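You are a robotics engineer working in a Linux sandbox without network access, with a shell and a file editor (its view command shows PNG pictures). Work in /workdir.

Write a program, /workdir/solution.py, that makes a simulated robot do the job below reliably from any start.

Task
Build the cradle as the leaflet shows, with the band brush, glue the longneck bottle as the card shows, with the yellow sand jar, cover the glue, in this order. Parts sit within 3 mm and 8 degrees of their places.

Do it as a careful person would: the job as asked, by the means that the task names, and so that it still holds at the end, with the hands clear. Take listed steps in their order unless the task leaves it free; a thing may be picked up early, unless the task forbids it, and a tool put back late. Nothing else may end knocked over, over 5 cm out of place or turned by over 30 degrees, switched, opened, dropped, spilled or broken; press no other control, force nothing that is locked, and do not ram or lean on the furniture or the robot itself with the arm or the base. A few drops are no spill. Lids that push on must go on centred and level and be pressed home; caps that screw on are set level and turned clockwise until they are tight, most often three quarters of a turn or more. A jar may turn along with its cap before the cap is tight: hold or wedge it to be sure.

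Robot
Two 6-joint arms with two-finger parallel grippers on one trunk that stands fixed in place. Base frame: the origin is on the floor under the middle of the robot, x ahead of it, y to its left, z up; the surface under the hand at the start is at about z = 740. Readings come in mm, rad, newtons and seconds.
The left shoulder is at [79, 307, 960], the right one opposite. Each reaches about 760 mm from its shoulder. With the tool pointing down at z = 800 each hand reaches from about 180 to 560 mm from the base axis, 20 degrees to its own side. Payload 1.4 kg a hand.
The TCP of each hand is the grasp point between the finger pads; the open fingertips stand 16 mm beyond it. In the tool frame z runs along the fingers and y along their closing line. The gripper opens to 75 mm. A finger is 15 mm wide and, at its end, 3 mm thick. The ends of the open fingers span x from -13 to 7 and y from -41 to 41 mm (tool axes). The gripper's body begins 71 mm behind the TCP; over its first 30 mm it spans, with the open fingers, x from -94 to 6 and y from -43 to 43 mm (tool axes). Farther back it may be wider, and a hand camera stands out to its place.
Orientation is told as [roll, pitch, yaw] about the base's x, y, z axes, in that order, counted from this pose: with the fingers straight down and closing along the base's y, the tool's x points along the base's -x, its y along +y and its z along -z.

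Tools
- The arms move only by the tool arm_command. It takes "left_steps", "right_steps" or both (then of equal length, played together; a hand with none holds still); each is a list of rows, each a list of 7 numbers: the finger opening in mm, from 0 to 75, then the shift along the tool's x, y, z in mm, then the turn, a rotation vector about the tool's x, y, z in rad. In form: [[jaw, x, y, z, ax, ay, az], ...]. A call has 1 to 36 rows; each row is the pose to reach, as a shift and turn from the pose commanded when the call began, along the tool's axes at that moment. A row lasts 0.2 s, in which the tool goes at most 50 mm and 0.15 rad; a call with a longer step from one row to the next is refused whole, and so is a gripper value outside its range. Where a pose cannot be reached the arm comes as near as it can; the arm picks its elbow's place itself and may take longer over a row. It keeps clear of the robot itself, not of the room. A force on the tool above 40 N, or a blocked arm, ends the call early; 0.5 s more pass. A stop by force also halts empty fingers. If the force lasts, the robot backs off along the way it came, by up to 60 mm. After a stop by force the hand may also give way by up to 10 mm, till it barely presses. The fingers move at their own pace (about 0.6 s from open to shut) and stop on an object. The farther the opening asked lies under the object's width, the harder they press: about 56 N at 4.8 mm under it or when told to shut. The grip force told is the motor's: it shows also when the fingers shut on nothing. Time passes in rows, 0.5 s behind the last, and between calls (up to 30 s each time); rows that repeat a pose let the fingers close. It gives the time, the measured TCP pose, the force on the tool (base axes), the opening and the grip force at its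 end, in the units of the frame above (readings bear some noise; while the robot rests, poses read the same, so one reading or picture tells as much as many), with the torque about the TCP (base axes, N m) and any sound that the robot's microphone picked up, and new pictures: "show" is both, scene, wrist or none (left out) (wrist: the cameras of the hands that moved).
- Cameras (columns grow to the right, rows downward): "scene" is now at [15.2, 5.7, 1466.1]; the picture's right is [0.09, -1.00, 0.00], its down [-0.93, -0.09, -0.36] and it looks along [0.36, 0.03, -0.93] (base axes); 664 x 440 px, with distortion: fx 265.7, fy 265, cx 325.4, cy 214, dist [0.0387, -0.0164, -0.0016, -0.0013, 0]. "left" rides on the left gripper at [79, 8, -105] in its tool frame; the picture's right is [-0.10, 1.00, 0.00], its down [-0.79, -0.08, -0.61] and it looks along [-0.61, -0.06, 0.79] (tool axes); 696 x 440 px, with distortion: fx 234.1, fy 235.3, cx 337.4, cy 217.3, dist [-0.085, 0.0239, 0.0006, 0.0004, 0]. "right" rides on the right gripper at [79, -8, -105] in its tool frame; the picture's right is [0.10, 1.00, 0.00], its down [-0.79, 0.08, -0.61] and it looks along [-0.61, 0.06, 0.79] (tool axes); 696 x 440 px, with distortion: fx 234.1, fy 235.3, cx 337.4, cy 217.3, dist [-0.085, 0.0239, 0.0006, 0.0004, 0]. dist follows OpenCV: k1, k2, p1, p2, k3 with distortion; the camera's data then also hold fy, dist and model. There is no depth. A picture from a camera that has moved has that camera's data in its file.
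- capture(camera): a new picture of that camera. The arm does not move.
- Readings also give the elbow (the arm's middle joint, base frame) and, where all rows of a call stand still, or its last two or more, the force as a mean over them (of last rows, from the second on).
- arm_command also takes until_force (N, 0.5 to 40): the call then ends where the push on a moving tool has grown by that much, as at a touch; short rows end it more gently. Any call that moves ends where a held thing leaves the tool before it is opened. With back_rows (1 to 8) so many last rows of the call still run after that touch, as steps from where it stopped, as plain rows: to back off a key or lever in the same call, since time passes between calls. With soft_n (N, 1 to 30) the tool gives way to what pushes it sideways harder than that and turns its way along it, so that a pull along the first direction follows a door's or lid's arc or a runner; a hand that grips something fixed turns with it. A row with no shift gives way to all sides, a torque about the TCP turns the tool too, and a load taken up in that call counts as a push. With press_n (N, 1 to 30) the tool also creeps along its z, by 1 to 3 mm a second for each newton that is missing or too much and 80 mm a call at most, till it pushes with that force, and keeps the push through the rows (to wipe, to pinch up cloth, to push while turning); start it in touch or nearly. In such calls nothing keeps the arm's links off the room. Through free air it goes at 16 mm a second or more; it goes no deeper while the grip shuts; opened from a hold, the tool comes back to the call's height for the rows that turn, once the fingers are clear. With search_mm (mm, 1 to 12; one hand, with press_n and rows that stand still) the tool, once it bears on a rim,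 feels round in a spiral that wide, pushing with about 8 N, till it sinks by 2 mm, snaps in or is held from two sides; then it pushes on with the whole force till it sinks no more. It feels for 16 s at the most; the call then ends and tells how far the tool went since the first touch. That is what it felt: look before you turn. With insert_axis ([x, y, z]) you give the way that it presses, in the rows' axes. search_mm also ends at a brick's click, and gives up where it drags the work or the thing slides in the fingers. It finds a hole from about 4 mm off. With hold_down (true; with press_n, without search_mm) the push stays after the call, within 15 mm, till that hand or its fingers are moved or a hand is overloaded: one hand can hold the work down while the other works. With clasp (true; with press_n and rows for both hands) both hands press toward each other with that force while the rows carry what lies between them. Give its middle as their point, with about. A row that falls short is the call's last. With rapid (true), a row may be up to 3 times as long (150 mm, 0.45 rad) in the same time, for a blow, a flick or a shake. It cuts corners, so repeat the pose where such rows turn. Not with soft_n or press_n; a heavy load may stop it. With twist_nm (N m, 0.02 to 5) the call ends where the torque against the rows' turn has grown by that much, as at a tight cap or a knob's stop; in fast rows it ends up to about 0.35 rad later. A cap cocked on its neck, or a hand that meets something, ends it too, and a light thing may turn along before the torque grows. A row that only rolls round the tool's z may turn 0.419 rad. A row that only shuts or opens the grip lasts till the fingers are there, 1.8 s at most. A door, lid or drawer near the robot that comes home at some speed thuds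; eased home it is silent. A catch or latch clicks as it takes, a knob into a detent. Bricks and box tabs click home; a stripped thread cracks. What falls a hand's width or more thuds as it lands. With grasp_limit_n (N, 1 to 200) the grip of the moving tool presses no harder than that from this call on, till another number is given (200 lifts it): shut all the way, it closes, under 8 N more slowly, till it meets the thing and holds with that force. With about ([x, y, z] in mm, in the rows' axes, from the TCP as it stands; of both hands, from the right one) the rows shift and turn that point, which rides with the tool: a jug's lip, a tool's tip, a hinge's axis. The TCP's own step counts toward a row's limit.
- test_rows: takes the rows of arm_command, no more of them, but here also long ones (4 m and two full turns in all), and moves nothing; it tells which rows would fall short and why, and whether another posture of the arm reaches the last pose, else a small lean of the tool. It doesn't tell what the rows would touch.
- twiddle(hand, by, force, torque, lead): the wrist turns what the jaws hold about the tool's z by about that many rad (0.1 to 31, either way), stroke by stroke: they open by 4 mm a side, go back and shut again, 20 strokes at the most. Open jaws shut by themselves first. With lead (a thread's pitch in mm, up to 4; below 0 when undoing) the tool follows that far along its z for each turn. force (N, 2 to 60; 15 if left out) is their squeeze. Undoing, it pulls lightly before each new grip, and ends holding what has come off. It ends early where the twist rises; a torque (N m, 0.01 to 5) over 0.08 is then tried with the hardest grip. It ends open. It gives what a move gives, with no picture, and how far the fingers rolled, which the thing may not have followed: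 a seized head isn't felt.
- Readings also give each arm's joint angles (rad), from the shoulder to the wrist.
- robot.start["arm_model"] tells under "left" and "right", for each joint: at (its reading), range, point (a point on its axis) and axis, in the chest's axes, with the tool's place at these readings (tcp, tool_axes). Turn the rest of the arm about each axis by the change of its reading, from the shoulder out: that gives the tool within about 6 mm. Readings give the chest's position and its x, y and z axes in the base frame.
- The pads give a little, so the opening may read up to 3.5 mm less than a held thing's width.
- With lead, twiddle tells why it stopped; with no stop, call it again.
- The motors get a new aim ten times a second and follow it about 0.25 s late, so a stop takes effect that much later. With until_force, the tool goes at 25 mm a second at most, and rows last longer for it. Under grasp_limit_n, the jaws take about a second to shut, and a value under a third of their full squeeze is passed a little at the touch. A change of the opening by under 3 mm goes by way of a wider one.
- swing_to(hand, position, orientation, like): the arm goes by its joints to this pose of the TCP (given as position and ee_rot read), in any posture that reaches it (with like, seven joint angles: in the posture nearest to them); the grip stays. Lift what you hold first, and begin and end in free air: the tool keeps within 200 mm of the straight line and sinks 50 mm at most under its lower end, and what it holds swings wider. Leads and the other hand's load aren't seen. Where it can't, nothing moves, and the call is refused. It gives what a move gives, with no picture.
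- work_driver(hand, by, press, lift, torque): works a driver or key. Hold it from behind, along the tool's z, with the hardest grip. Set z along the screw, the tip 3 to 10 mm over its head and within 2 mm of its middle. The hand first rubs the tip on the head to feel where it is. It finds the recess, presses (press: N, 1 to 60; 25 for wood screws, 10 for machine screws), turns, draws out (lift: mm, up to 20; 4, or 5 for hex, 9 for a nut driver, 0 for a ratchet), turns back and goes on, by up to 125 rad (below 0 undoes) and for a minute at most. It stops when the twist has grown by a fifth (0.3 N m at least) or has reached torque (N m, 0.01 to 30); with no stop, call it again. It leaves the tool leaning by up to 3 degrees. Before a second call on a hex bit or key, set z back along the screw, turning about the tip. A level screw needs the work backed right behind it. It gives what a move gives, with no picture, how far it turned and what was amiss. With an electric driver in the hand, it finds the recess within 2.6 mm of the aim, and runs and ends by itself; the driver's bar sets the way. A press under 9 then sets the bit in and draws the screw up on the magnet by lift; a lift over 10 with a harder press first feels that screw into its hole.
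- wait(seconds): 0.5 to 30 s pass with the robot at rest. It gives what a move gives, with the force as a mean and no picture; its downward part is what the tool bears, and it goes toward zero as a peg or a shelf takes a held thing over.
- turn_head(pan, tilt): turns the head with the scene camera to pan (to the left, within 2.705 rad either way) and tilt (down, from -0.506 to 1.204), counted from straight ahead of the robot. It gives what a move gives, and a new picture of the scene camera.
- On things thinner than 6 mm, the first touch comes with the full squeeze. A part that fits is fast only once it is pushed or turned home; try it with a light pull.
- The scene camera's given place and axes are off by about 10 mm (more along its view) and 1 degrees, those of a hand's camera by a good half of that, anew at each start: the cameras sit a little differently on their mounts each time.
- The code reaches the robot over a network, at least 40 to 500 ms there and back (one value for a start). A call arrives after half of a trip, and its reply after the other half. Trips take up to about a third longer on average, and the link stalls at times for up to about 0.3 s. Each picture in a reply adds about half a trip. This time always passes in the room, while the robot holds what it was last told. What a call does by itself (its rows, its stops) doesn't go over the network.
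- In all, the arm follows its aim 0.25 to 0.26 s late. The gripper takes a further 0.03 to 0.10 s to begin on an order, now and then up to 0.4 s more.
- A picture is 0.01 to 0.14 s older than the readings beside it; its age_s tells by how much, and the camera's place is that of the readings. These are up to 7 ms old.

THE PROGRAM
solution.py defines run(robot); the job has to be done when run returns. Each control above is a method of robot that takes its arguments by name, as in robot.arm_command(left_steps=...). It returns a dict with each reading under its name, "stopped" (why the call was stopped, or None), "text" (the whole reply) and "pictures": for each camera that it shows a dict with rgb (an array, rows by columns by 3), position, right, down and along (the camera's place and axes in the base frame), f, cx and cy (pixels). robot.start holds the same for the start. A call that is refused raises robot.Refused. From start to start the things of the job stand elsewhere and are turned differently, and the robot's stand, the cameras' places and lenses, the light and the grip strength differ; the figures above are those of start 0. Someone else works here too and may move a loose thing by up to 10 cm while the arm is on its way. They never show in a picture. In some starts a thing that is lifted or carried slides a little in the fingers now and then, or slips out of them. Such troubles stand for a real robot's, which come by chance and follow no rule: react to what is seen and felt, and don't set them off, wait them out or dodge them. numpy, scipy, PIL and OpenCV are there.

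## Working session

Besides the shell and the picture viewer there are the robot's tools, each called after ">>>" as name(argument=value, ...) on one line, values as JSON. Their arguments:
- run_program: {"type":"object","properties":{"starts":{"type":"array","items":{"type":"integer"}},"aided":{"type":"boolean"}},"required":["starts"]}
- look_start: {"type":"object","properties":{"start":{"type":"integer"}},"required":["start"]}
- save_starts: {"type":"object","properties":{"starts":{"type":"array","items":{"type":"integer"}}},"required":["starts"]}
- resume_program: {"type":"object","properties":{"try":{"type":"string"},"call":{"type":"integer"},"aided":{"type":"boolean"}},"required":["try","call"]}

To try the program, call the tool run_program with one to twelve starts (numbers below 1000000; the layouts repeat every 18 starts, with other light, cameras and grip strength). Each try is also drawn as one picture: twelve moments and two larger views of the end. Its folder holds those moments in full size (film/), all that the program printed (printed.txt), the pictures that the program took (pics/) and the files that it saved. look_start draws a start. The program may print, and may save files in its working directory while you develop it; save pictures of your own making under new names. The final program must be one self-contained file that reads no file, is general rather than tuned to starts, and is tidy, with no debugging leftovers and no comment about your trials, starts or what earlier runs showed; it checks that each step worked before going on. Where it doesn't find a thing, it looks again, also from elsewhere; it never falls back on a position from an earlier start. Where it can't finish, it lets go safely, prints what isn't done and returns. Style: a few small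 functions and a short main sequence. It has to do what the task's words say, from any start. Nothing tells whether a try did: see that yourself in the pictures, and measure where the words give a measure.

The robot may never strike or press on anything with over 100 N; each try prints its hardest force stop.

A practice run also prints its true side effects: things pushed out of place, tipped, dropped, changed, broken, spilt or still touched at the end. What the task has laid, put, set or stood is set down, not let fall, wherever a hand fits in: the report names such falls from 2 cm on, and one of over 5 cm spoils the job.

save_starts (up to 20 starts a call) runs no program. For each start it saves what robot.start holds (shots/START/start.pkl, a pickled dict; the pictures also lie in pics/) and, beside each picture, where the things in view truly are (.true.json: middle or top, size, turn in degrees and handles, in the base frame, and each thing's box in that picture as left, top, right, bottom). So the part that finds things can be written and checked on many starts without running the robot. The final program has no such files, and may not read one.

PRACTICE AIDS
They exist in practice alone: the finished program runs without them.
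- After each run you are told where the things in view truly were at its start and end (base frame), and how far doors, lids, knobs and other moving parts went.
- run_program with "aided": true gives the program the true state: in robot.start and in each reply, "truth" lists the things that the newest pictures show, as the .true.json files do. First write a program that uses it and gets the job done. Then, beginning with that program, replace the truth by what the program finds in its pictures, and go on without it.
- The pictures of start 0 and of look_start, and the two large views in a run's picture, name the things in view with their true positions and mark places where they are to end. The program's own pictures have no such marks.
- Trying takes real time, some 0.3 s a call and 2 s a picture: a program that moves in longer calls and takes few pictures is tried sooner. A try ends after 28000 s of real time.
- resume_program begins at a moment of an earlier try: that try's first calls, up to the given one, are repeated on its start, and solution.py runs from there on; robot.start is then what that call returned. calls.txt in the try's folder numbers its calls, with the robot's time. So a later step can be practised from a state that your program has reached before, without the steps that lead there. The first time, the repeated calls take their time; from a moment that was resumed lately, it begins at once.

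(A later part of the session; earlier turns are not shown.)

View /workdir/tmp/m0.png

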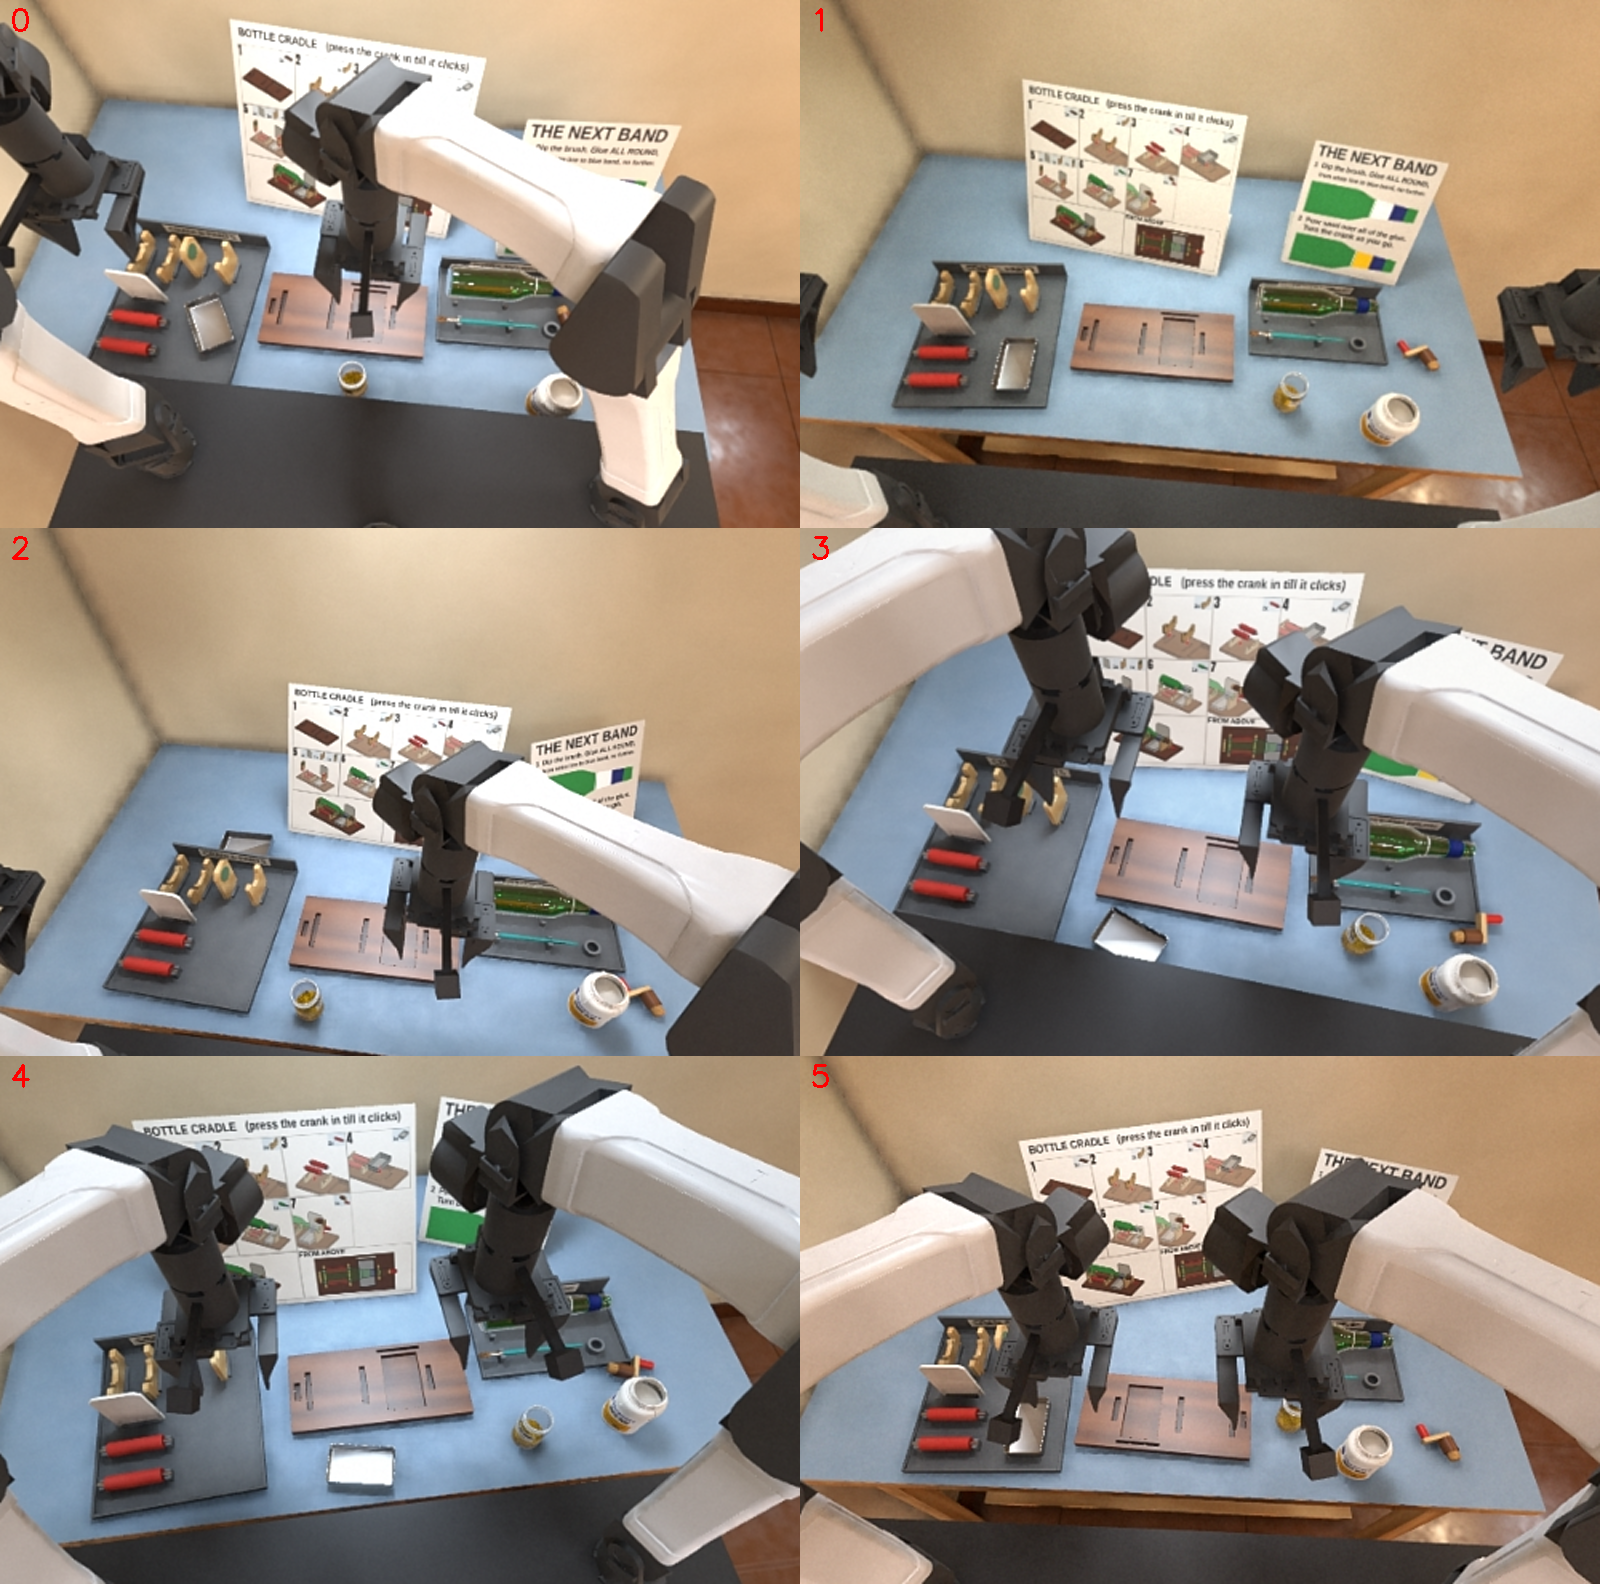

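View /workdir/tmp/m1.png

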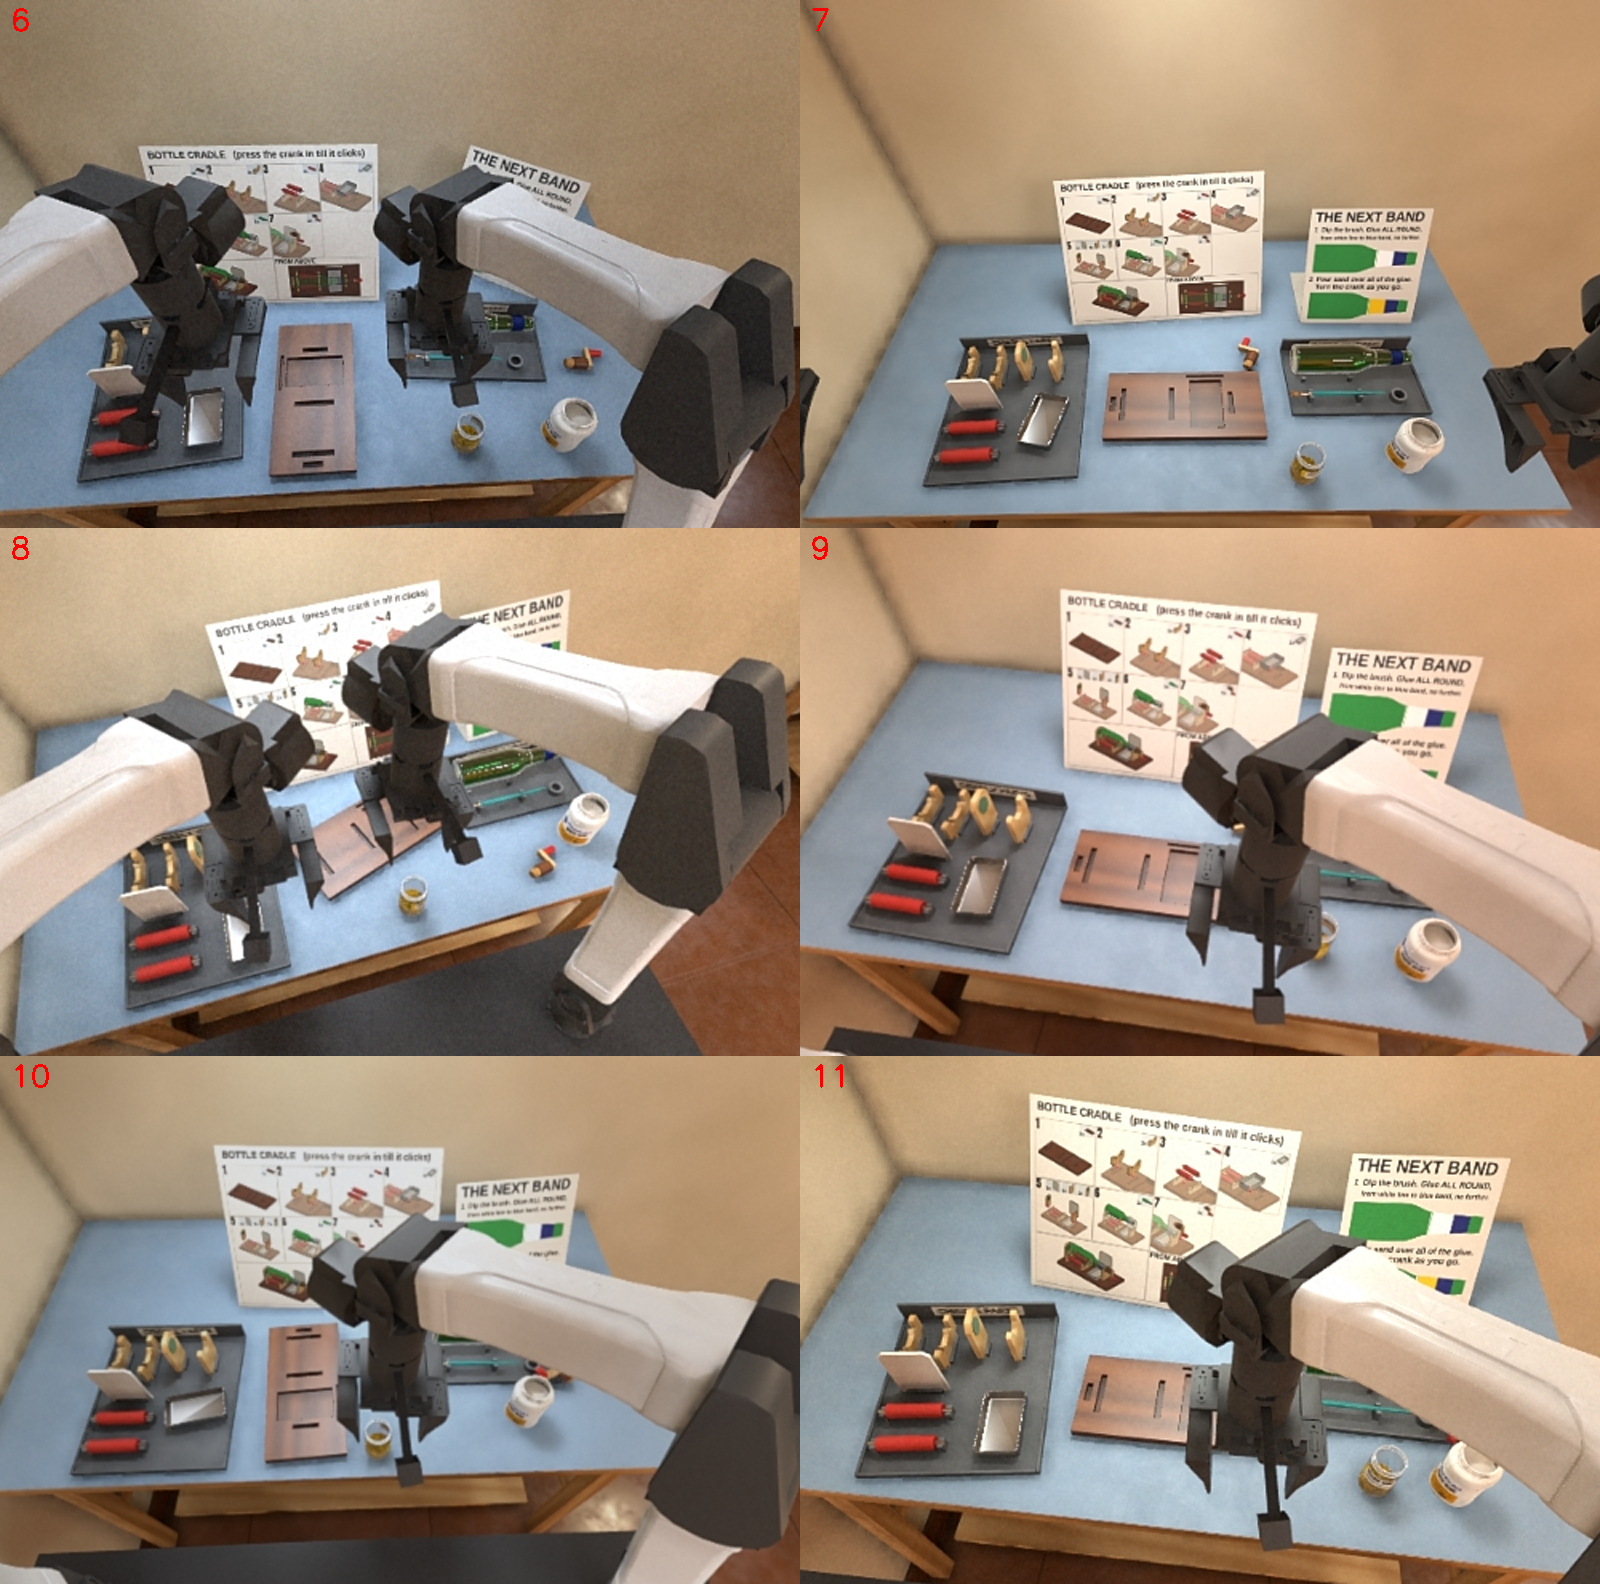

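View /workdir/tmp/m2.png

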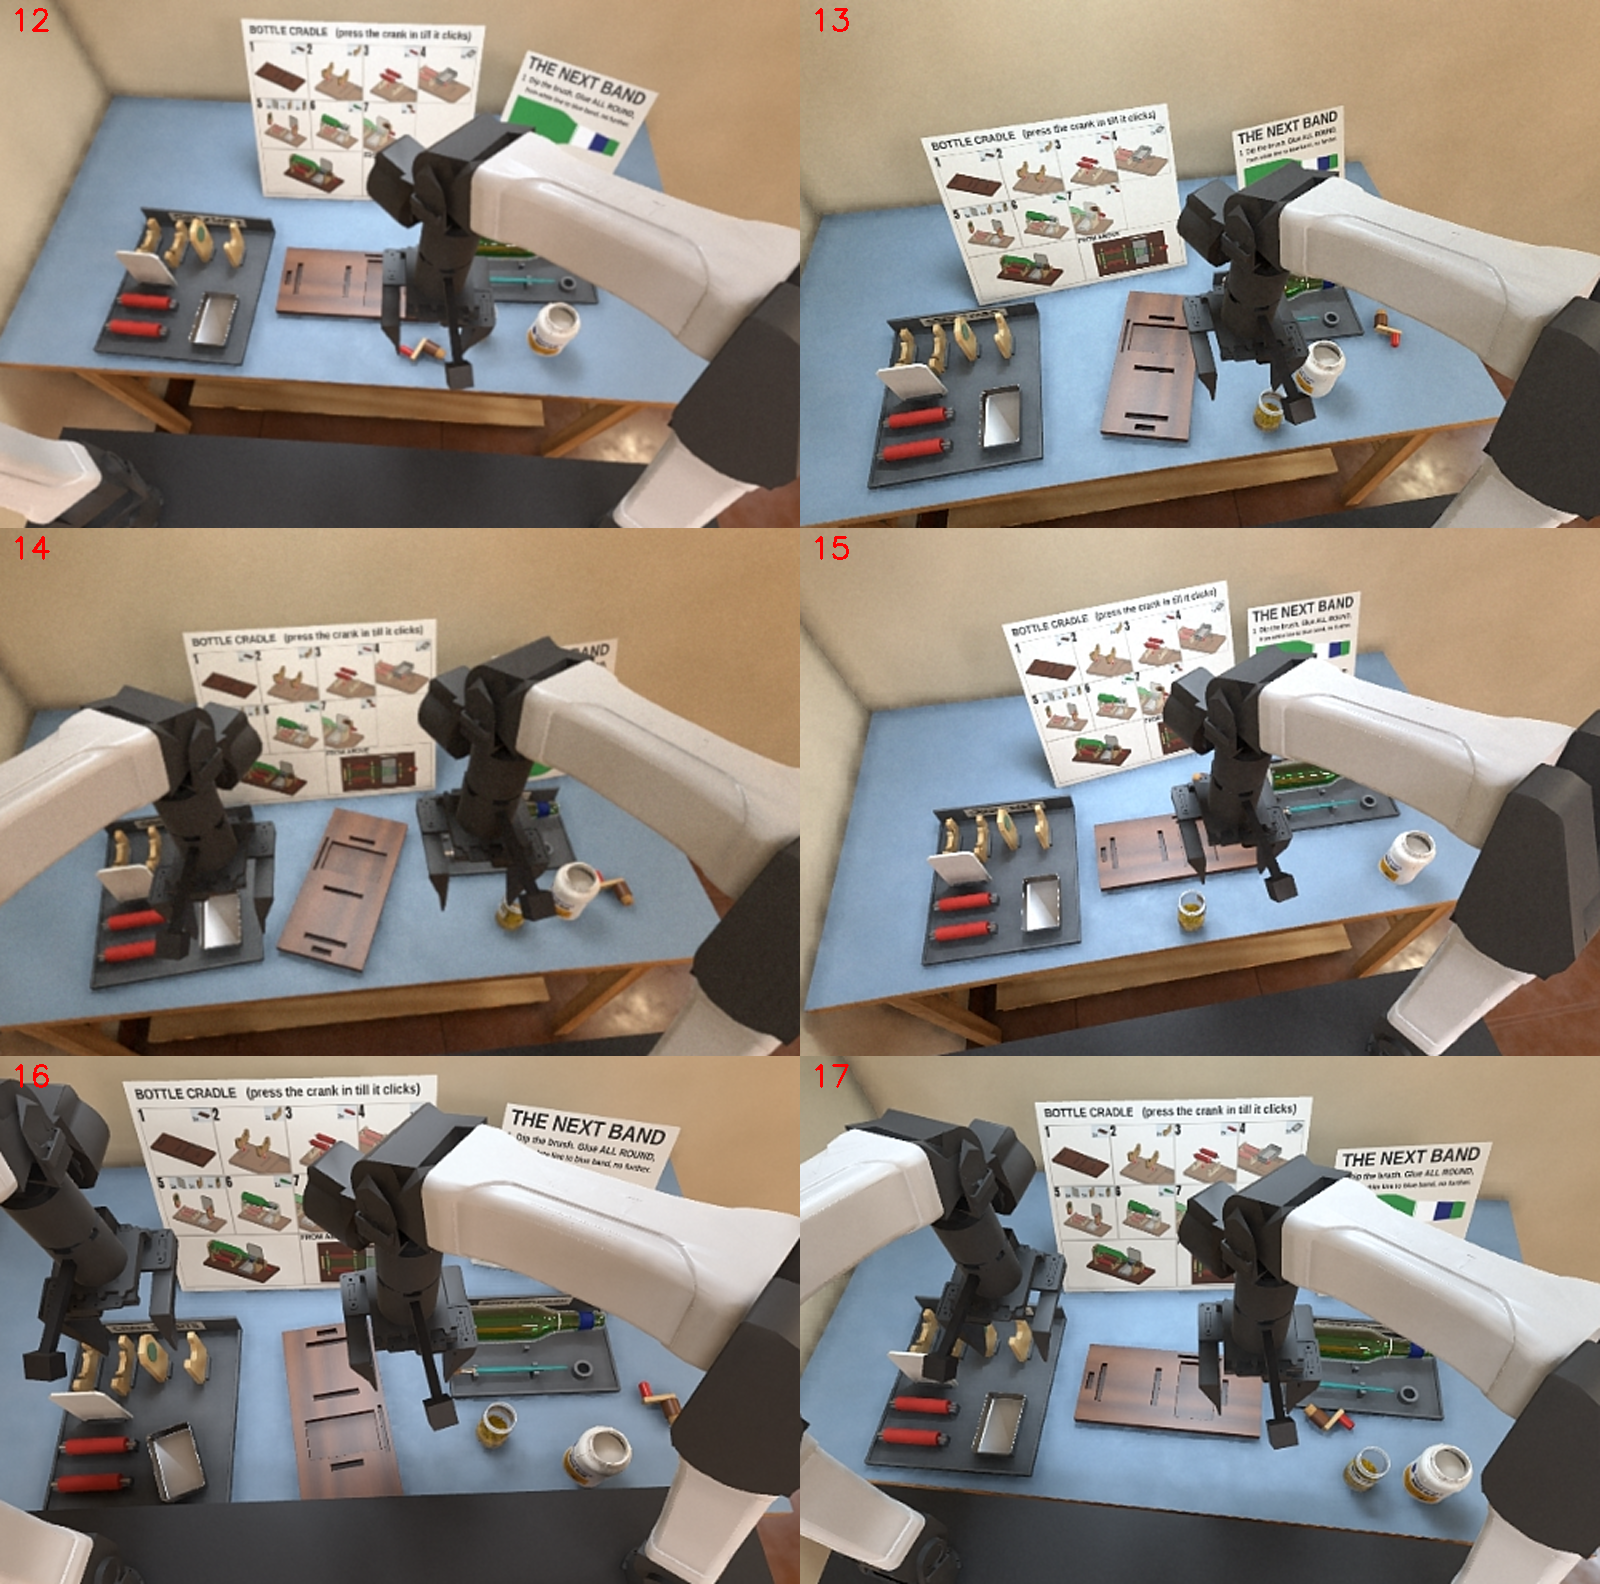

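```bash
cd /workdir; grep -A18 -E "^(catch pan|band brush|bottle and|rubber)" tmp/table.txt | sed -E 's/\| [0-9 ]+ \|/|/g'; grep -E "^[a-z]" tmp/table.txt
```

```text
band brush
   0 (346 -154 765 | 91 1)
   1 (470 -212 765 | 90 1)
   2 (420 -212 765 | 90 1)
   3 (367 -216 765 | 94 1)
   4 (420 -313 765 | 90 1)
   5 (470 -213 765 | 90 1)
   6 (474 -176 765 | 85 1)
   7 (507 -287 765 | 90 1)
   8 (470 -412 765 | 90 1)
   9 (529 -166 765 | 91 1)
   10 (513 -213 765 | 89 1)
   11 (510 -210 765 | 89 1)
   12 (510 -218 765 | 92 1)
   13 (530 -266 765 | 88 1)
   14 (518 -246 765 | 89 1)
   15 (525 -376 765 | 89 1)
   16 (372 -203 765 | 90 1)
   17 (420 -213 765 | 90 1)
bottle and brush tray
   0 (392 -196 761 | -89 0)
   1 (515 -255 761 | -90 0)
   2 (465 -255 761 | -90 0)
   3 (414 -255 761 | -86 0)
   4 (465 -355 761 | -90 0)
   5 (515 -255 761 | -90 0)
   6 (515 -222 761 | -95 0)
   7 (552 -329 761 | -90 0)
   8 (515 -455 761 | -90 0)
   9 (575 -208 761 | -89 0)
   10 (558 -256 761 | -91 0)
   11 (555 -253 761 | -91 0)
   12 (557 -259 761 | -88 0)
   13 (574 -309 761 | -92 0)
   14 (562 -290 761 | -91 0)
   15
   16 (417 -245 761 | -90 0)
   17 (465 -255 761 | -90 0)
catch pan
   0 (298 345 757 | 120 0)
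   1 (367 300 757 | -85 0)
   2 (575 359 751 | 1 0)
   3 (210 132 751 | -19 0)
   4 (255 -1 751 | 170 0)
   5 (350 278 757 | -87 0)
   6 (379 273 757 | -84 0)
   7 (460 265 757 | -102 0)
   8 (343 121 757 | -91 0)
   9 (426 384 757 | 93 0)
   10 (434 313 757 | 11 0)
   11 (423 308 757 | -82 0)
   12 (394 308 757 | -92 0)
   13 (417 221 757 | -89 0)
   14 (430 205 757 | -85 0)
   15 (410 158 757 | -91 0)
   16 (247 292 757 | 110 0)
   17 (301 317 757 | -89 0)
--
rubber roller
   0 (237 478 762 | -5 90) (292 476 762 | -5 90)
   1 (324 427 762 | -46 90) (378 431 762 | -46 90)
   2 (287 442 762 | -92 90) (342 439 762 | -92 90)
   3 (229 441 762 | -85 90) (284 442 762 | -85 90)
   4 (273 342 762 | -83 90) (328 345 762 | -83 90)
   5 (311 406 762 | -48 90) (366 408 762 | -48 90)
   6 (333 400 762 | -45 90) (388 405 762 | -45 90)
   7 (391 385 762 | -64 90) (446 388 762 | -64 90)
   8 (313 252 762 | -52 90) (368 251 762 | -52 90)
   9 (376 498 762 | -68 90) (431 496 762 | -68 90)
   10 (361 439 762 | -71 90) (416 439 762 | -71 90)
   11 (372 432 762 | -43 90) (427 440 762 | -43 90)
   12 (366 439 762 | -53 90) (421 437 762 | -53 90)
   13 (381 350 762 | -50 90) (436 351 762 | -50 90)
   14 (387 332 762 | -46 90) (442 337 762 | -46 90)
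   15 (380 288 762 | -52 90) (435 287 762 | -52 90)
   16 (220 408 762 | -53 90) (275 409 762 | -53 90)
   17 (265 446 762 | -50 90) (320 448 762 | -50 90)
band brush
bottle and brush tray
catch pan
cradle bed
cradle parts tray
crank cork
end stop
glue jar
longneck bottle
neck fork
roller cheek
rubber roller
sand guard
yellow sand jar
```

```bash
cd /workdir; mkdir -p dev; cat > dev/lib0.py <<'E'
import numpy as np, pickle, time, os, sys
from scipy.spatial.transform import Rotation as Rot
R0=np.diag([-1.,1,-1])
def T_(R,p):
    T=np.eye(4); T[:3,:3]=R; T[:3,3]=p; return T
def pose(p,r=0,pi=0,y=0):
    return T_(Rot.from_euler('xyz',np.radians([r,pi,y])).as_matrix()@R0,p)
def read(r,h):
    return T_(Rot.from_euler('xyz',r[h+'_ee_rot']).as_matrix()@R0,r[h+'_position'])
LOG=[]
class Arm:
    def __init__(s,robot,h):
        s.robot=robot; s.h=h; s.cmd=read(robot.start,h); s.jaw=75.; s.last=robot.start
    def rows(s,poses,jaw=None,**k):
        if jaw is not None: s.jaw=jaw
        inv=np.linalg.inv(s.cmd); rows=[]
        for P in poses:
            D=inv@P; rows.append([float(s.jaw),*map(float,D[:3,3]),*map(float,Rot.from_matrix(D[:3,:3]).as_rotvec())])
        r=s.robot.arm_command(**{s.h+'_steps':rows},**k)
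        s.cmd=poses[-1].copy(); s.last=r
        r['cmd']=s.cmd.copy(); r['hand']=s.h
        LOG.append(r)
        if r['stopped']: print('STOP',r['stopped'])
        return r
    def go(s,P,jaw=None,v=35,w=.13,hold=0,**k):
        D=np.linalg.inv(s.cmd)@P; rv=Rot.from_matrix(D[:3,:3]).as_rotvec()
        n=int(max(1,np.ceil(max(np.linalg.norm(D[:3,3])/v,np.linalg.norm(rv)/w))))
        ps=[s.cmd@T_(Rot.from_rotvec(rv*t).as_matrix(),D[:3,3]*t) for t in np.arange(1,n+1)/n]+[P]*hold
        while len(ps)>36:
            s.rows(ps[:36],jaw); ps=ps[36:]
        return s.rows(ps,jaw,**k)
    def snap(s,tag=''):
        r=s.robot.capture(camera=s.h); r['tag']=tag; r['cmd']=s.cmd.copy(); r['hand']=s.h; r['prev']={k:v for k,v in s.last.items() if k not in('pictures','prev')}; LOG.append(r); return r
def save():
    pickle.dump(LOG,open('log.pkl','wb'))
E
cat > dev/e1.py <<'E'
def run(robot):
    print(os.getcwd(), os.listdir('.'), os.cpu_count(), [m for m in dir(robot) if not m.startswith('_')])
    L=Arm(robot,'left'); R=Arm(robot,'right')
    LOG.append(robot.start)
    r=L.go(pose([400,220,1000],0,-60,0)); print(r['text']); print(r.keys())
    r=L.snap(); print(r['text']); print(r.keys())
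    for p in ([560,220,960],[560,120,960],[560,30,960],[540,200,880],[540,50,880]):
        r=L.go(pose(p,0,-55,0)); print(r['left_position'],r['left_ee_rot'],r['left_joint angles'],r['left_wrist_force']); L.snap()
    L.go(pose([350,350,970]))
    R.go(pose([450,-270,1000],0,-60,0))
    for p in ([540,-280,940],[580,-280,900]):
        r=R.go(pose(p,0,-55,0)); print(r['right_position'],r['right_ee_rot'],r['right_joint angles']); R.snap()
    print(robot.test_rows(right_steps=[[75,0,0,400,0,0,0]])['text'])
    save()
E
cat dev/lib0.py dev/e1.py > solution.py
```

```text
(no output)
```

>>> run_program(starts=[1], aided=true)

```text
start 1: the program ran to its end; ended at 19 s after 19 calls; force stops 0; side effects: none; picture: runs/003_start1/film.png
truly, at the start (base frame, mm): cradle bed middle [445.0, 55.0, 748.0], turned -90.0 degrees; roller cheek middle [500.0, 474.0, 767.0], turned -85.0 degrees; roller cheek middle [505.0, 420.0, 767.0], turned -85.0 degrees; rubber roller middle [324.0, 427.0, 762.0], turned -46.0 degrees; rubber roller middle [378.0, 431.0, 762.0], turned -46.0 degrees; end stop middle [509.0, 365.0, 789.0], turned -85.0 degrees; neck fork middle [514.0, 305.0, 780.0], turned -85.0 degrees; catch pan middle [367.0, 300.0, 757.0], turned -85.0 degrees; sand guard middle [426.0, 435.0, 794.0], turned -85.0 degrees; longneck bottle middle [543.0, -253.0, 779.0], turned 106.0 degrees; crank cork middle [460.0, -443.0, 751.0], turned 114.0 degrees; band brush middle [470.0, -212.0, 765.0], turned 90.0 degrees; yellow sand jar middle [345.0, -189.0, 779.0], turned -53.0 degrees; glue jar middle [308.0, -347.0, 787.0], turned 104.0 degrees; cradle parts tray middle [433.0, 374.0, 761.0], turned -85.0 degrees; bottle and brush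 tray middle [515.0, -255.0, 761.0], turned -90.0 degrees
truly, at the end (base frame, mm): cradle bed middle [445.0, 55.0, 748.0], turned -90.0 degrees; roller cheek middle [500.0, 474.0, 767.0], turned -85.0 degrees; roller cheek middle [505.0, 420.0, 767.0], turned -85.0 degrees; rubber roller middle [324.0, 427.0, 762.0], turned -46.0 degrees; rubber roller middle [378.0, 431.0, 762.0], turned -46.0 degrees; end stop middle [509.0, 365.0, 789.0], turned -85.0 degrees; neck fork middle [514.0, 305.0, 780.0], turned -85.0 degrees; catch pan middle [367.0, 300.0, 757.0], turned -85.0 degrees; sand guard middle [426.0, 435.0, 794.0], turned -85.0 degrees; longneck bottle middle [543.0, -253.0, 779.0], turned 106.0 degrees; crank cork middle [460.0, -443.0, 751.0], turned 114.0 degrees; band brush middle [470.0, -212.0, 765.0], turned 90.0 degrees; yellow sand jar middle [345.0, -189.0, 779.0], turned -53.0 degrees; bottle and brush tray middle [515.0, -255.0, 761.0], turned -90.0 degrees; next band card middle [731.0, -328.0, 847.0], turned -101.0 degrees; cradle parts tray middle [433.0, 374.0, 761.0], turned -85.0 degrees
/workdir/runs/003_start1 ['.link', 'solution.py', 'printed.txt', 'pics'] 2 ['Refused', 'start']
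time_s: 2.6
left_position: [394.1, 218.0, 999.7]
left_ee_rot: [0.014, -1.013, -0.054]
left_wrist_force: [0.9, -1.2, 1.4]
left_wrist_torque: [0.1, 0.04, -0.02]
left_gripper_width: 75.0
left_finger_force: 0.0
left_joint angles: [0.346, -0.393, 0.0, 2.356, 0.188, 1.829, 0.157]
left_elbow: [-16.0, 327.0, 1204.0]
right_position: [286.7, -430.4, 990.8]
right_ee_rot: [-0.005, 0.007, -0.014]
right_wrist_force: [-0.2, -0.7, -0.7]
right_wrist_torque: [-0.02, 0.0, 0.01]
right_gripper_width: 75.0
right_finger_force: 0.0
right_joint angles: [-0.447, 0.112, 0.0, 1.667, 1.368, 1.578, -0.433]
right_elbow: [104.0, -321.0, 1222.1]
left joints allow a turn about the tool's z of: [2.269, -1.92]
chest position: [0.1, -0.1, 959.9]
chest axes: [[1.0, 0.0, 0.0], [0.0, 1.0, 0.0], [0.0, 0.0, 1.0]]
head pan, tilt: [0.072, 1.058]
dict_keys(['stopped', 'text', 'time_s', 'left_position', 'left_ee_rot', 'left_wrist_force', 'left_wrist_torque', 'left_gripper_width', 'left_finger_force', 'left_joint angles', 'left_elbow', 'right_position', 'right_ee_rot', 'right_wrist_force', 'right_wrist_torque', 'right_gripper_width', 'right_finger_force', 'right_joint angles', 'right_elbow', "left joints allow a turn about the tool's z of", 'chest position', 'chest axes', 'head pan, tilt', 'truth', 'pictures', 'cmd', 'hand'])
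taken
dict_keys(['stopped', 'text', 'taken', 'truth', 'pictures', 'tag', 'cmd', 'hand', 'prev'])
[553.2, 220.1, 956.3] [0.002, -0.955, 0.009] [0.209, 0.279, 0.0, 1.861, 0.058, 1.749, 0.127] [-4.2, 0.0, -1.9]
[557.7, 117.2, 966.1] [-0.009, -0.979, -0.033] [0.433, 0.387, 0.0, 1.686, 0.124, 1.892, 0.23] [-3.6, 0.9, -0.7]
[559.9, 26.8, 965.9] [-0.019, -0.981, -0.019] [0.606, 0.572, 0.0, 1.401, 0.267, 2.032, 0.353] [-2.8, 1.7, 0.0]
[534.9, 201.3, 863.2] [0.028, -0.906, 0.007] [0.274, 0.422, 0.0, 2.042, -0.204, 1.819, 0.178] [3.9, 0.5, -1.0]
[539.1, 45.8, 889.1] [-0.026, -0.979, -0.012] [0.597, 0.565, 0.0, 1.735, -0.063, 2.021, 0.349] [-3.2, 1.9, 0.8]
[528.7, -277.8, 934.5] [-0.002, -0.93, -0.003] [0.063, 0.206, 0.0, 2.037, -0.028, 1.627, 0.04]
[564.1, -276.7, 891.5] [0.004, -0.913, -0.007] [0.059, 0.407, 0.0, 1.941, -0.119, 1.62, 0.04]
right hand would fall short: row 1 (row 1: the arm is stretched; short by 171.0 mm and 0.0 rad; no clear posture reaches the last pose from here)
```

```bash
cd /workdir; ls runs/003_start1 runs/003_start1/pics runs/003_start1/film; cat runs/003_start1/calls.txt | cut -c1-150 | head -5; cat > dev/view.py <<'E'
import pickle, numpy as np, cv2, sys, glob
def load(run):
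    return pickle.load(open(glob.glob(f'/workdir/runs/{int(run):03d}_*/log.pkl')[0],'rb'))
def pics(run):
    return [(c,p,r) for r in load(run) for c,p in r.get('pictures',{}).items()]
def sheet(ims,cols,path='/workdir/tmp/v.png'):
    h=max(i.shape[0] for i in ims); w=max(i.shape[1] for i in ims)
    rows=-(-len(ims)//cols); out=np.zeros((rows*h,cols*w,3),np.uint8)
    for k,i in enumerate(ims): out[k//cols*h:k//cols*h+i.shape[0],k%cols*w:k%cols*w+i.shape[1]]=i
    cv2.imwrite(path,out)
def prep(rgb,s=1,flip=True,crop=None,label=None):
    im=rgb[:,:,::-1]
    if flip: im=im[::-1,::-1]
    if crop: im=im[crop[1]:crop[3],crop[0]:crop[2]]
    im=cv2.resize(np.ascontiguousarray(im),None,fx=s,fy=s,interpolation=cv2.INTER_CUBIC if s>1 else cv2.INTER_AREA)
    if label is not None: cv2.putText(im,str(label),(5,20),0,.7,(0,255,255),2)
    return im
if __name__=='__main__':
    P=pics(sys.argv[1]); idx=eval(sys.argv[2]); s=float(sys.argv[3]); cols=int(sys.argv[4]); crop=eval(sys.argv[5]) if len(sys.argv)>5 else None
    print(len(P))
    sheet([prep(P[i][1]['rgb'],s,P[i][0]!='scene',crop,i) for i in idx],cols)
E
python3 dev/view.py 3 "range(3,11)" 1 2
```

```text
runs/003_start1:
calls.txt
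film
film.png
log.pkl
pics
printed.txt
solution.py

runs/003_start1/film:
00_0s.png
01_0s.png
02_6s.png
03_6s.png
04_6s.png
05_11s.png
06_11s.png
07_16s.png
08_16s.png
09_16s.png
10_19s.png
11_19s.png

runs/003_start1/pics:
000_left.json
000_left.png
000_right.json
000_right.png
000_scene.json
000_scene.png
002_left.json
002_left.png
004_left.json
004_left.png
007_left.json
007_left.png
009_left.json
009_left.png
011_left.json
011_left.png
014_left.json
014_left.png
019_right.json
019_right.png
021_right.json
021_right.png
1 2.6 s arm_command
2 2.7 s capture
3 4.5 s arm_command
4 4.6 s capture
5 5.8 s arm_command
11
```

View /workdir/tmp/v.png

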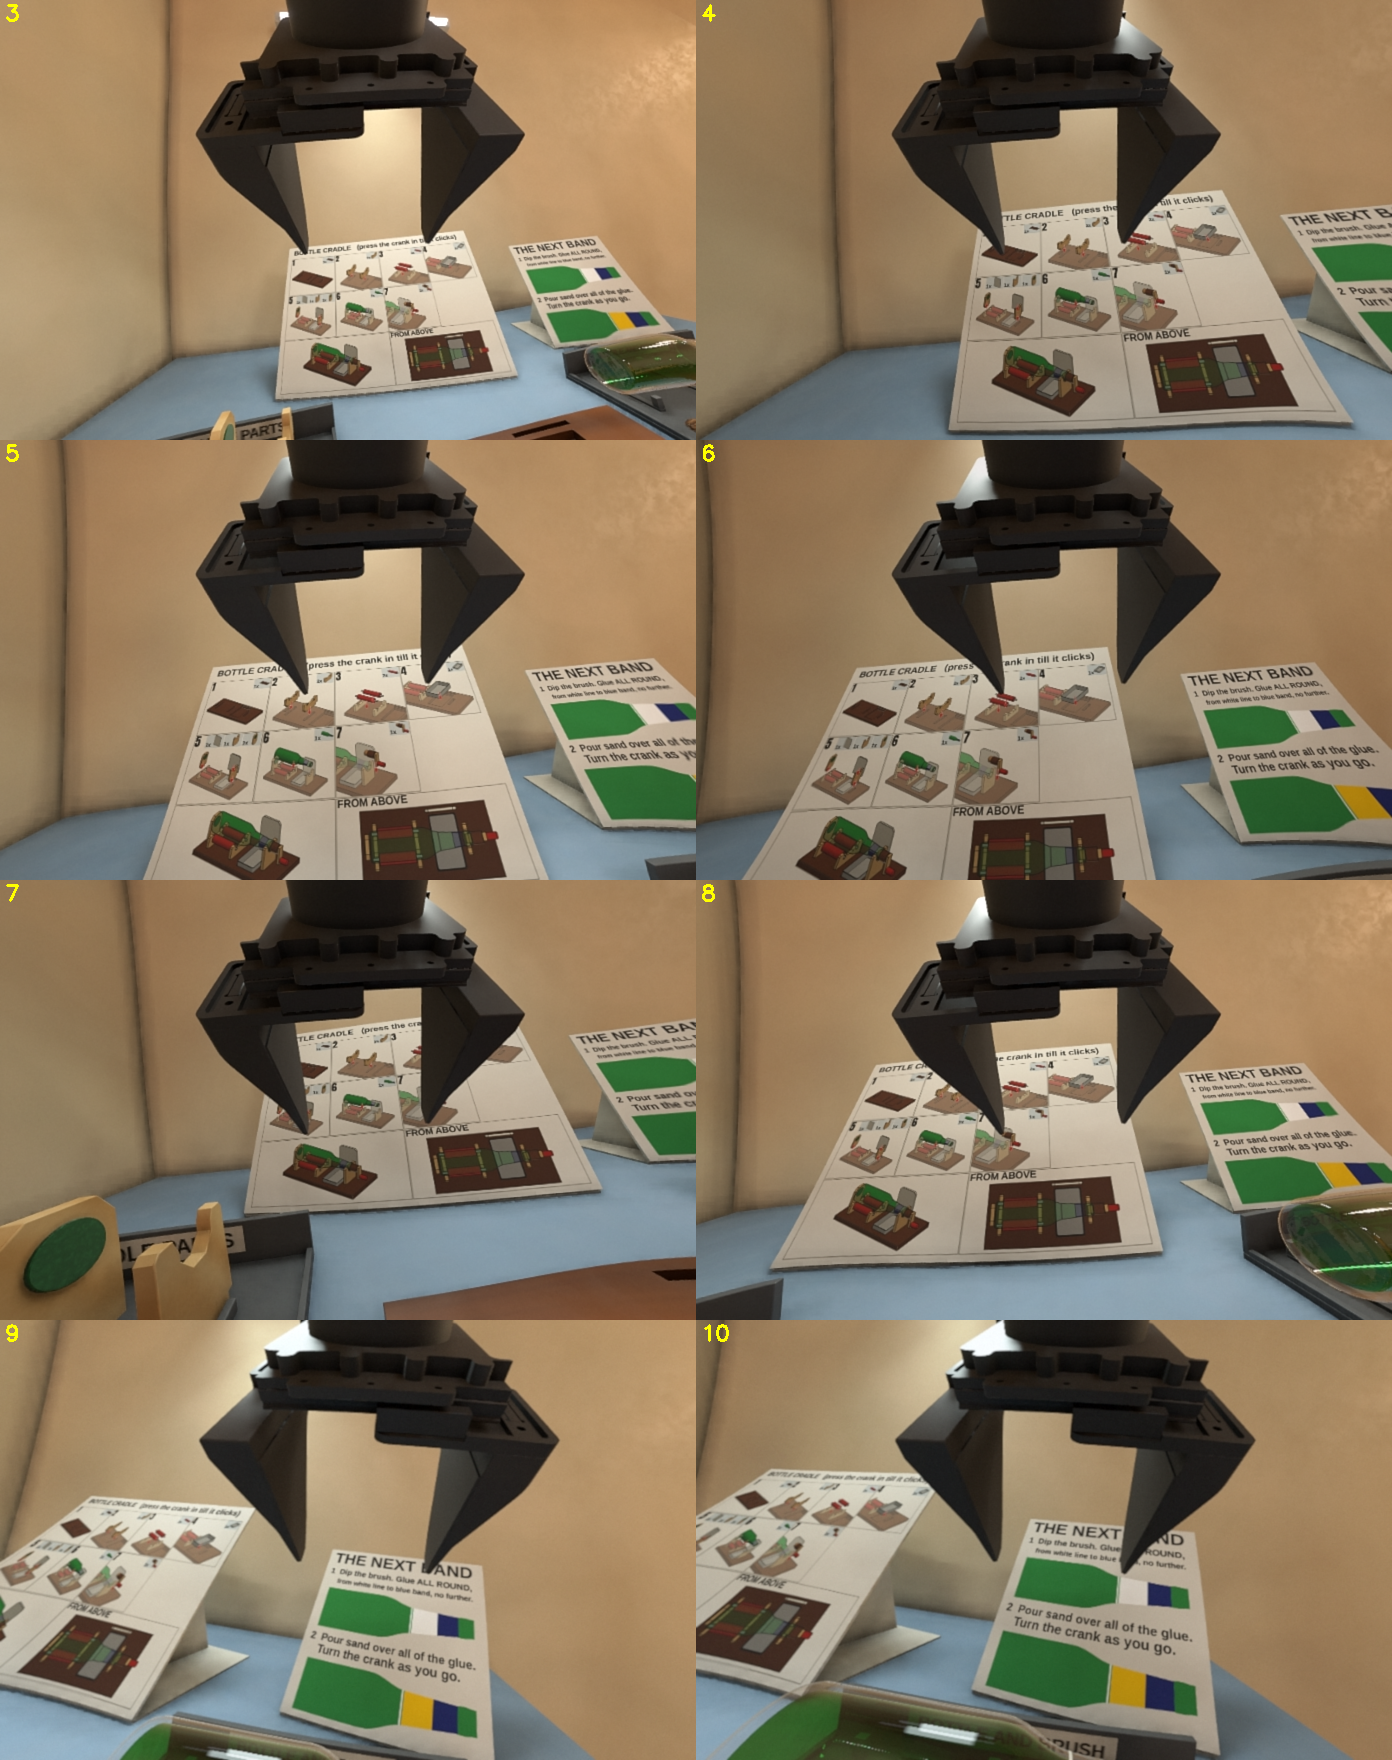

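View /workdir/runs/003_start1/film.png

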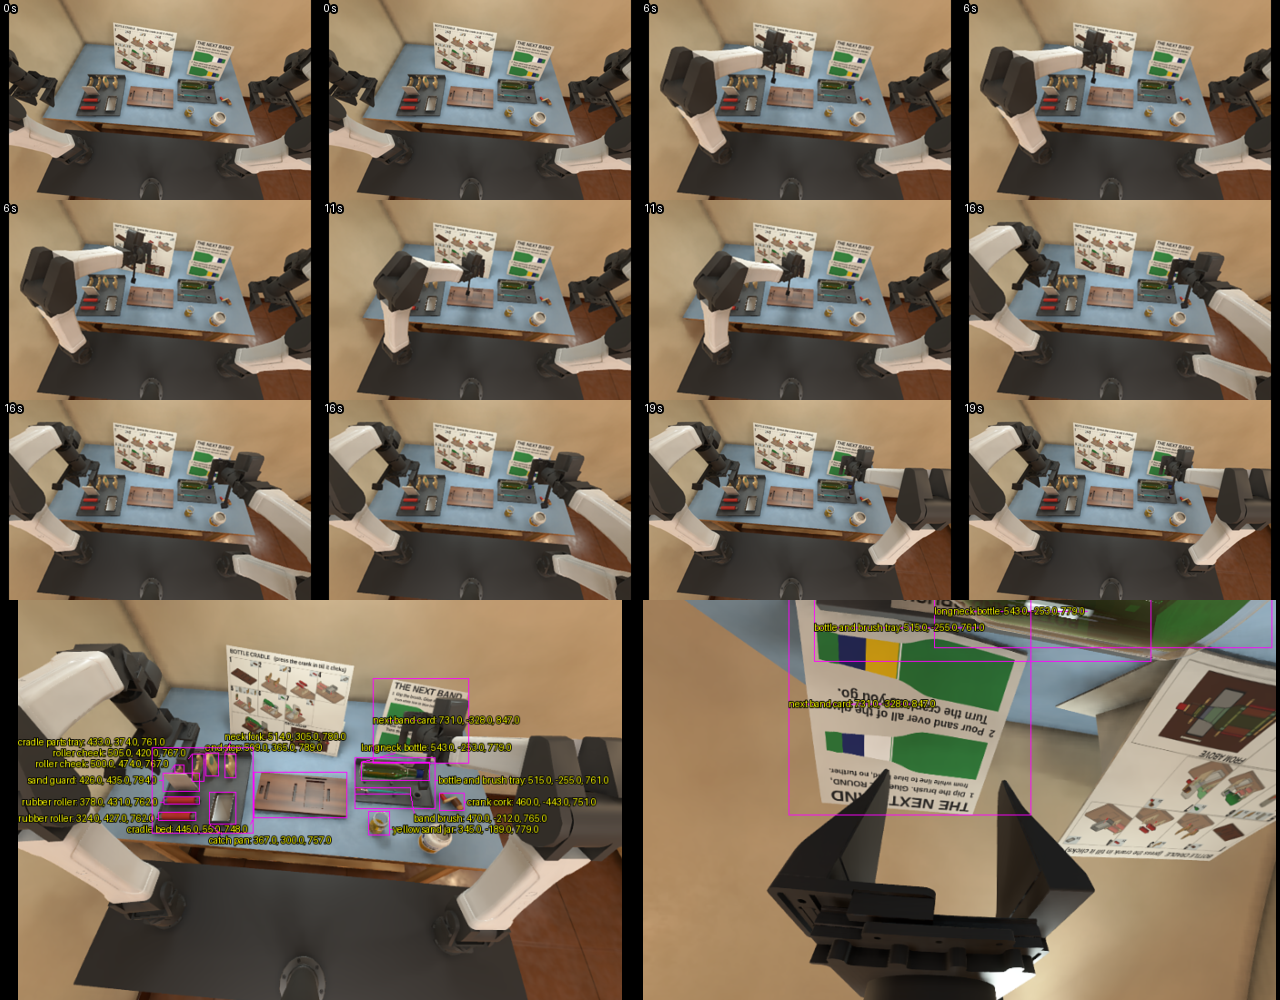

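```bash
cd /workdir; python3 - <<'E'
import sys; sys.path.insert(0,'dev')
from view import *
L=load(3)
print(L[4]['truth'] if not isinstance(L[4]['truth'],list) else [t for t in L[4]['truth']])
p=L[0]['pictures']['scene']
def ray(p,u,v):
    K=np.array([[p['f'],0,p['cx']],[0,p['fy'],p['cy']],[0,0,1]])
    x,y=cv2.undistortPoints(np.array([[[u,v]]],float),K,p['dist'])[0,0]
    return p['right']*x+p['down']*y+p['along']
for u,v in ((1030-800,243),(1218-800,275)):
    d=ray(p,u/1.6+90,v/1.6); print(p['position']+d*(742-p['position'][2])/d[2])
for z in (950,1000,1030):
  for u,v in ((1023-800,80),(1247-800,115)):
    d=ray(p,u/1.6+90,v/1.6); print(p['position']+d*(z-p['position'][2])/d[2])
E
```

```text
[{'name': 'cradle bed', 'centre': [445.0, 55.0, 748.0], 'size': [300.0, 144.0, 16.0], 'yaw': -90.0, 'tilt': 0, 'foot_top_z': [740.0, 756.0]}, {'name': 'roller cheek', 'centre': [500.0, 474.0, 767.0], 'size': [9.0, 90.0, 42.0], 'yaw': -85.0, 'tilt': 0, 'foot_top_z': [746.0, 788.0]}, {'name': 'roller cheek', 'centre': [505.0, 420.0, 767.0], 'size': [9.0, 90.0, 42.0], 'yaw': -85.0, 'tilt': 0, 'foot_top_z': [746.0, 788.0]}, {'name': 'rubber roller', 'centre': [324.0, 427.0, 762.0], 'size': [22.0, 22.0, 108.0], 'yaw': -46.0, 'tilt': 90, 'foot_top_z': [751.0, 773.0]}, {'name': 'rubber roller', 'centre': [378.0, 431.0, 762.0], 'size': [22.0, 22.0, 108.0], 'yaw': -46.0, 'tilt': 90, 'foot_top_z': [751.0, 773.0]}, {'name': 'end stop', 'centre': [509.0, 365.0, 789.0], 'size': [12.0, 48.0, 86.0], 'yaw': -85.0, 'tilt': 0, 'foot_top_z': [746.0, 832.0]}, {'name': 'neck fork', 'centre': [514.0, 305.0, 780.0], 'size': [9.0, 60.0, 69.0], 'yaw': -85.0, 'tilt': 0, 'foot_top_z': [746.0, 815.0]}, {'name': 'catch pan', 'centre': [367.0, 300.0, 757.0], 'size': [62.0, 104.0, 22.0], 'yaw': -85.0, 'tilt':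 0, 'foot_top_z': [746.0, 768.0]}, {'name': 'sand guard', 'centre': [426.0, 435.0, 794.0], 'size': [74.0, 5.0, 96.0], 'yaw': -85.0, 'tilt': 0, 'foot_top_z': [746.0, 842.0]}, {'name': 'longneck bottle', 'centre': [543.0, -253.0, 779.0], 'size': [60.0, 60.0, 228.0], 'yaw': 106.0, 'tilt': 90, 'foot_top_z': [749.0, 809.0]}, {'name': 'crank cork', 'centre': [460.0, -443.0, 751.0], 'size': [48.0, 24.0, 74.0], 'yaw': 114.0, 'tilt': 90, 'foot_top_z': [736.0, 765.0]}, {'name': 'band brush', 'centre': [470.0, -212.0, 765.0], 'size': [183.0, 10.0, 10.0], 'yaw': 90.0, 'tilt': 1, 'foot_top_z': [760.0, 771.0]}, {'name': 'yellow sand jar', 'centre': [345.0, -189.0, 779.0], 'size': [47.0, 47.0, 78.0], 'yaw': -53.0, 'tilt': 0, 'foot_top_z': [740.0, 818.0]}, {'name': 'glue jar', 'centre': [308.0, -347.0, 787.0], 'size': [67.0, 67.0, 94.0], 'yaw': 104.0, 'tilt': 0, 'foot_top_z': [740.0, 833.0]}, {'name': 'bottle cradle leaflet', 'centre': [747.0, 136.0, 873.0], 'size': [420.0, 193.0, 265.0], 'yaw': -99.0, 'tilt': 0, 'foot_top_z': [740.0, 1005.0]}, {'name': 'cradle parts tray', 'centre': [433.0, 374.0, 761.0], 'size': [260.0, 300.0, 42.0], 'yaw': -85.0, 'tilt': 0, 'foot_top_z': [740.0, 782.0]}]
[670.86716218 379.7463574  742.        ]
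[611.91387074 -42.09414965 742.        ]
[927.76609503 390.65720052 950.        ]
[846.73785135 -75.60087254 950.        ]
[ 842.1025897   353.99587271 1000.        ]
[ 768.78104601  -67.91579811 1000.        ]
[ 790.7044865   331.99907603 1030.        ]
[ 722.00696281  -63.30475345 1030.        ]
```

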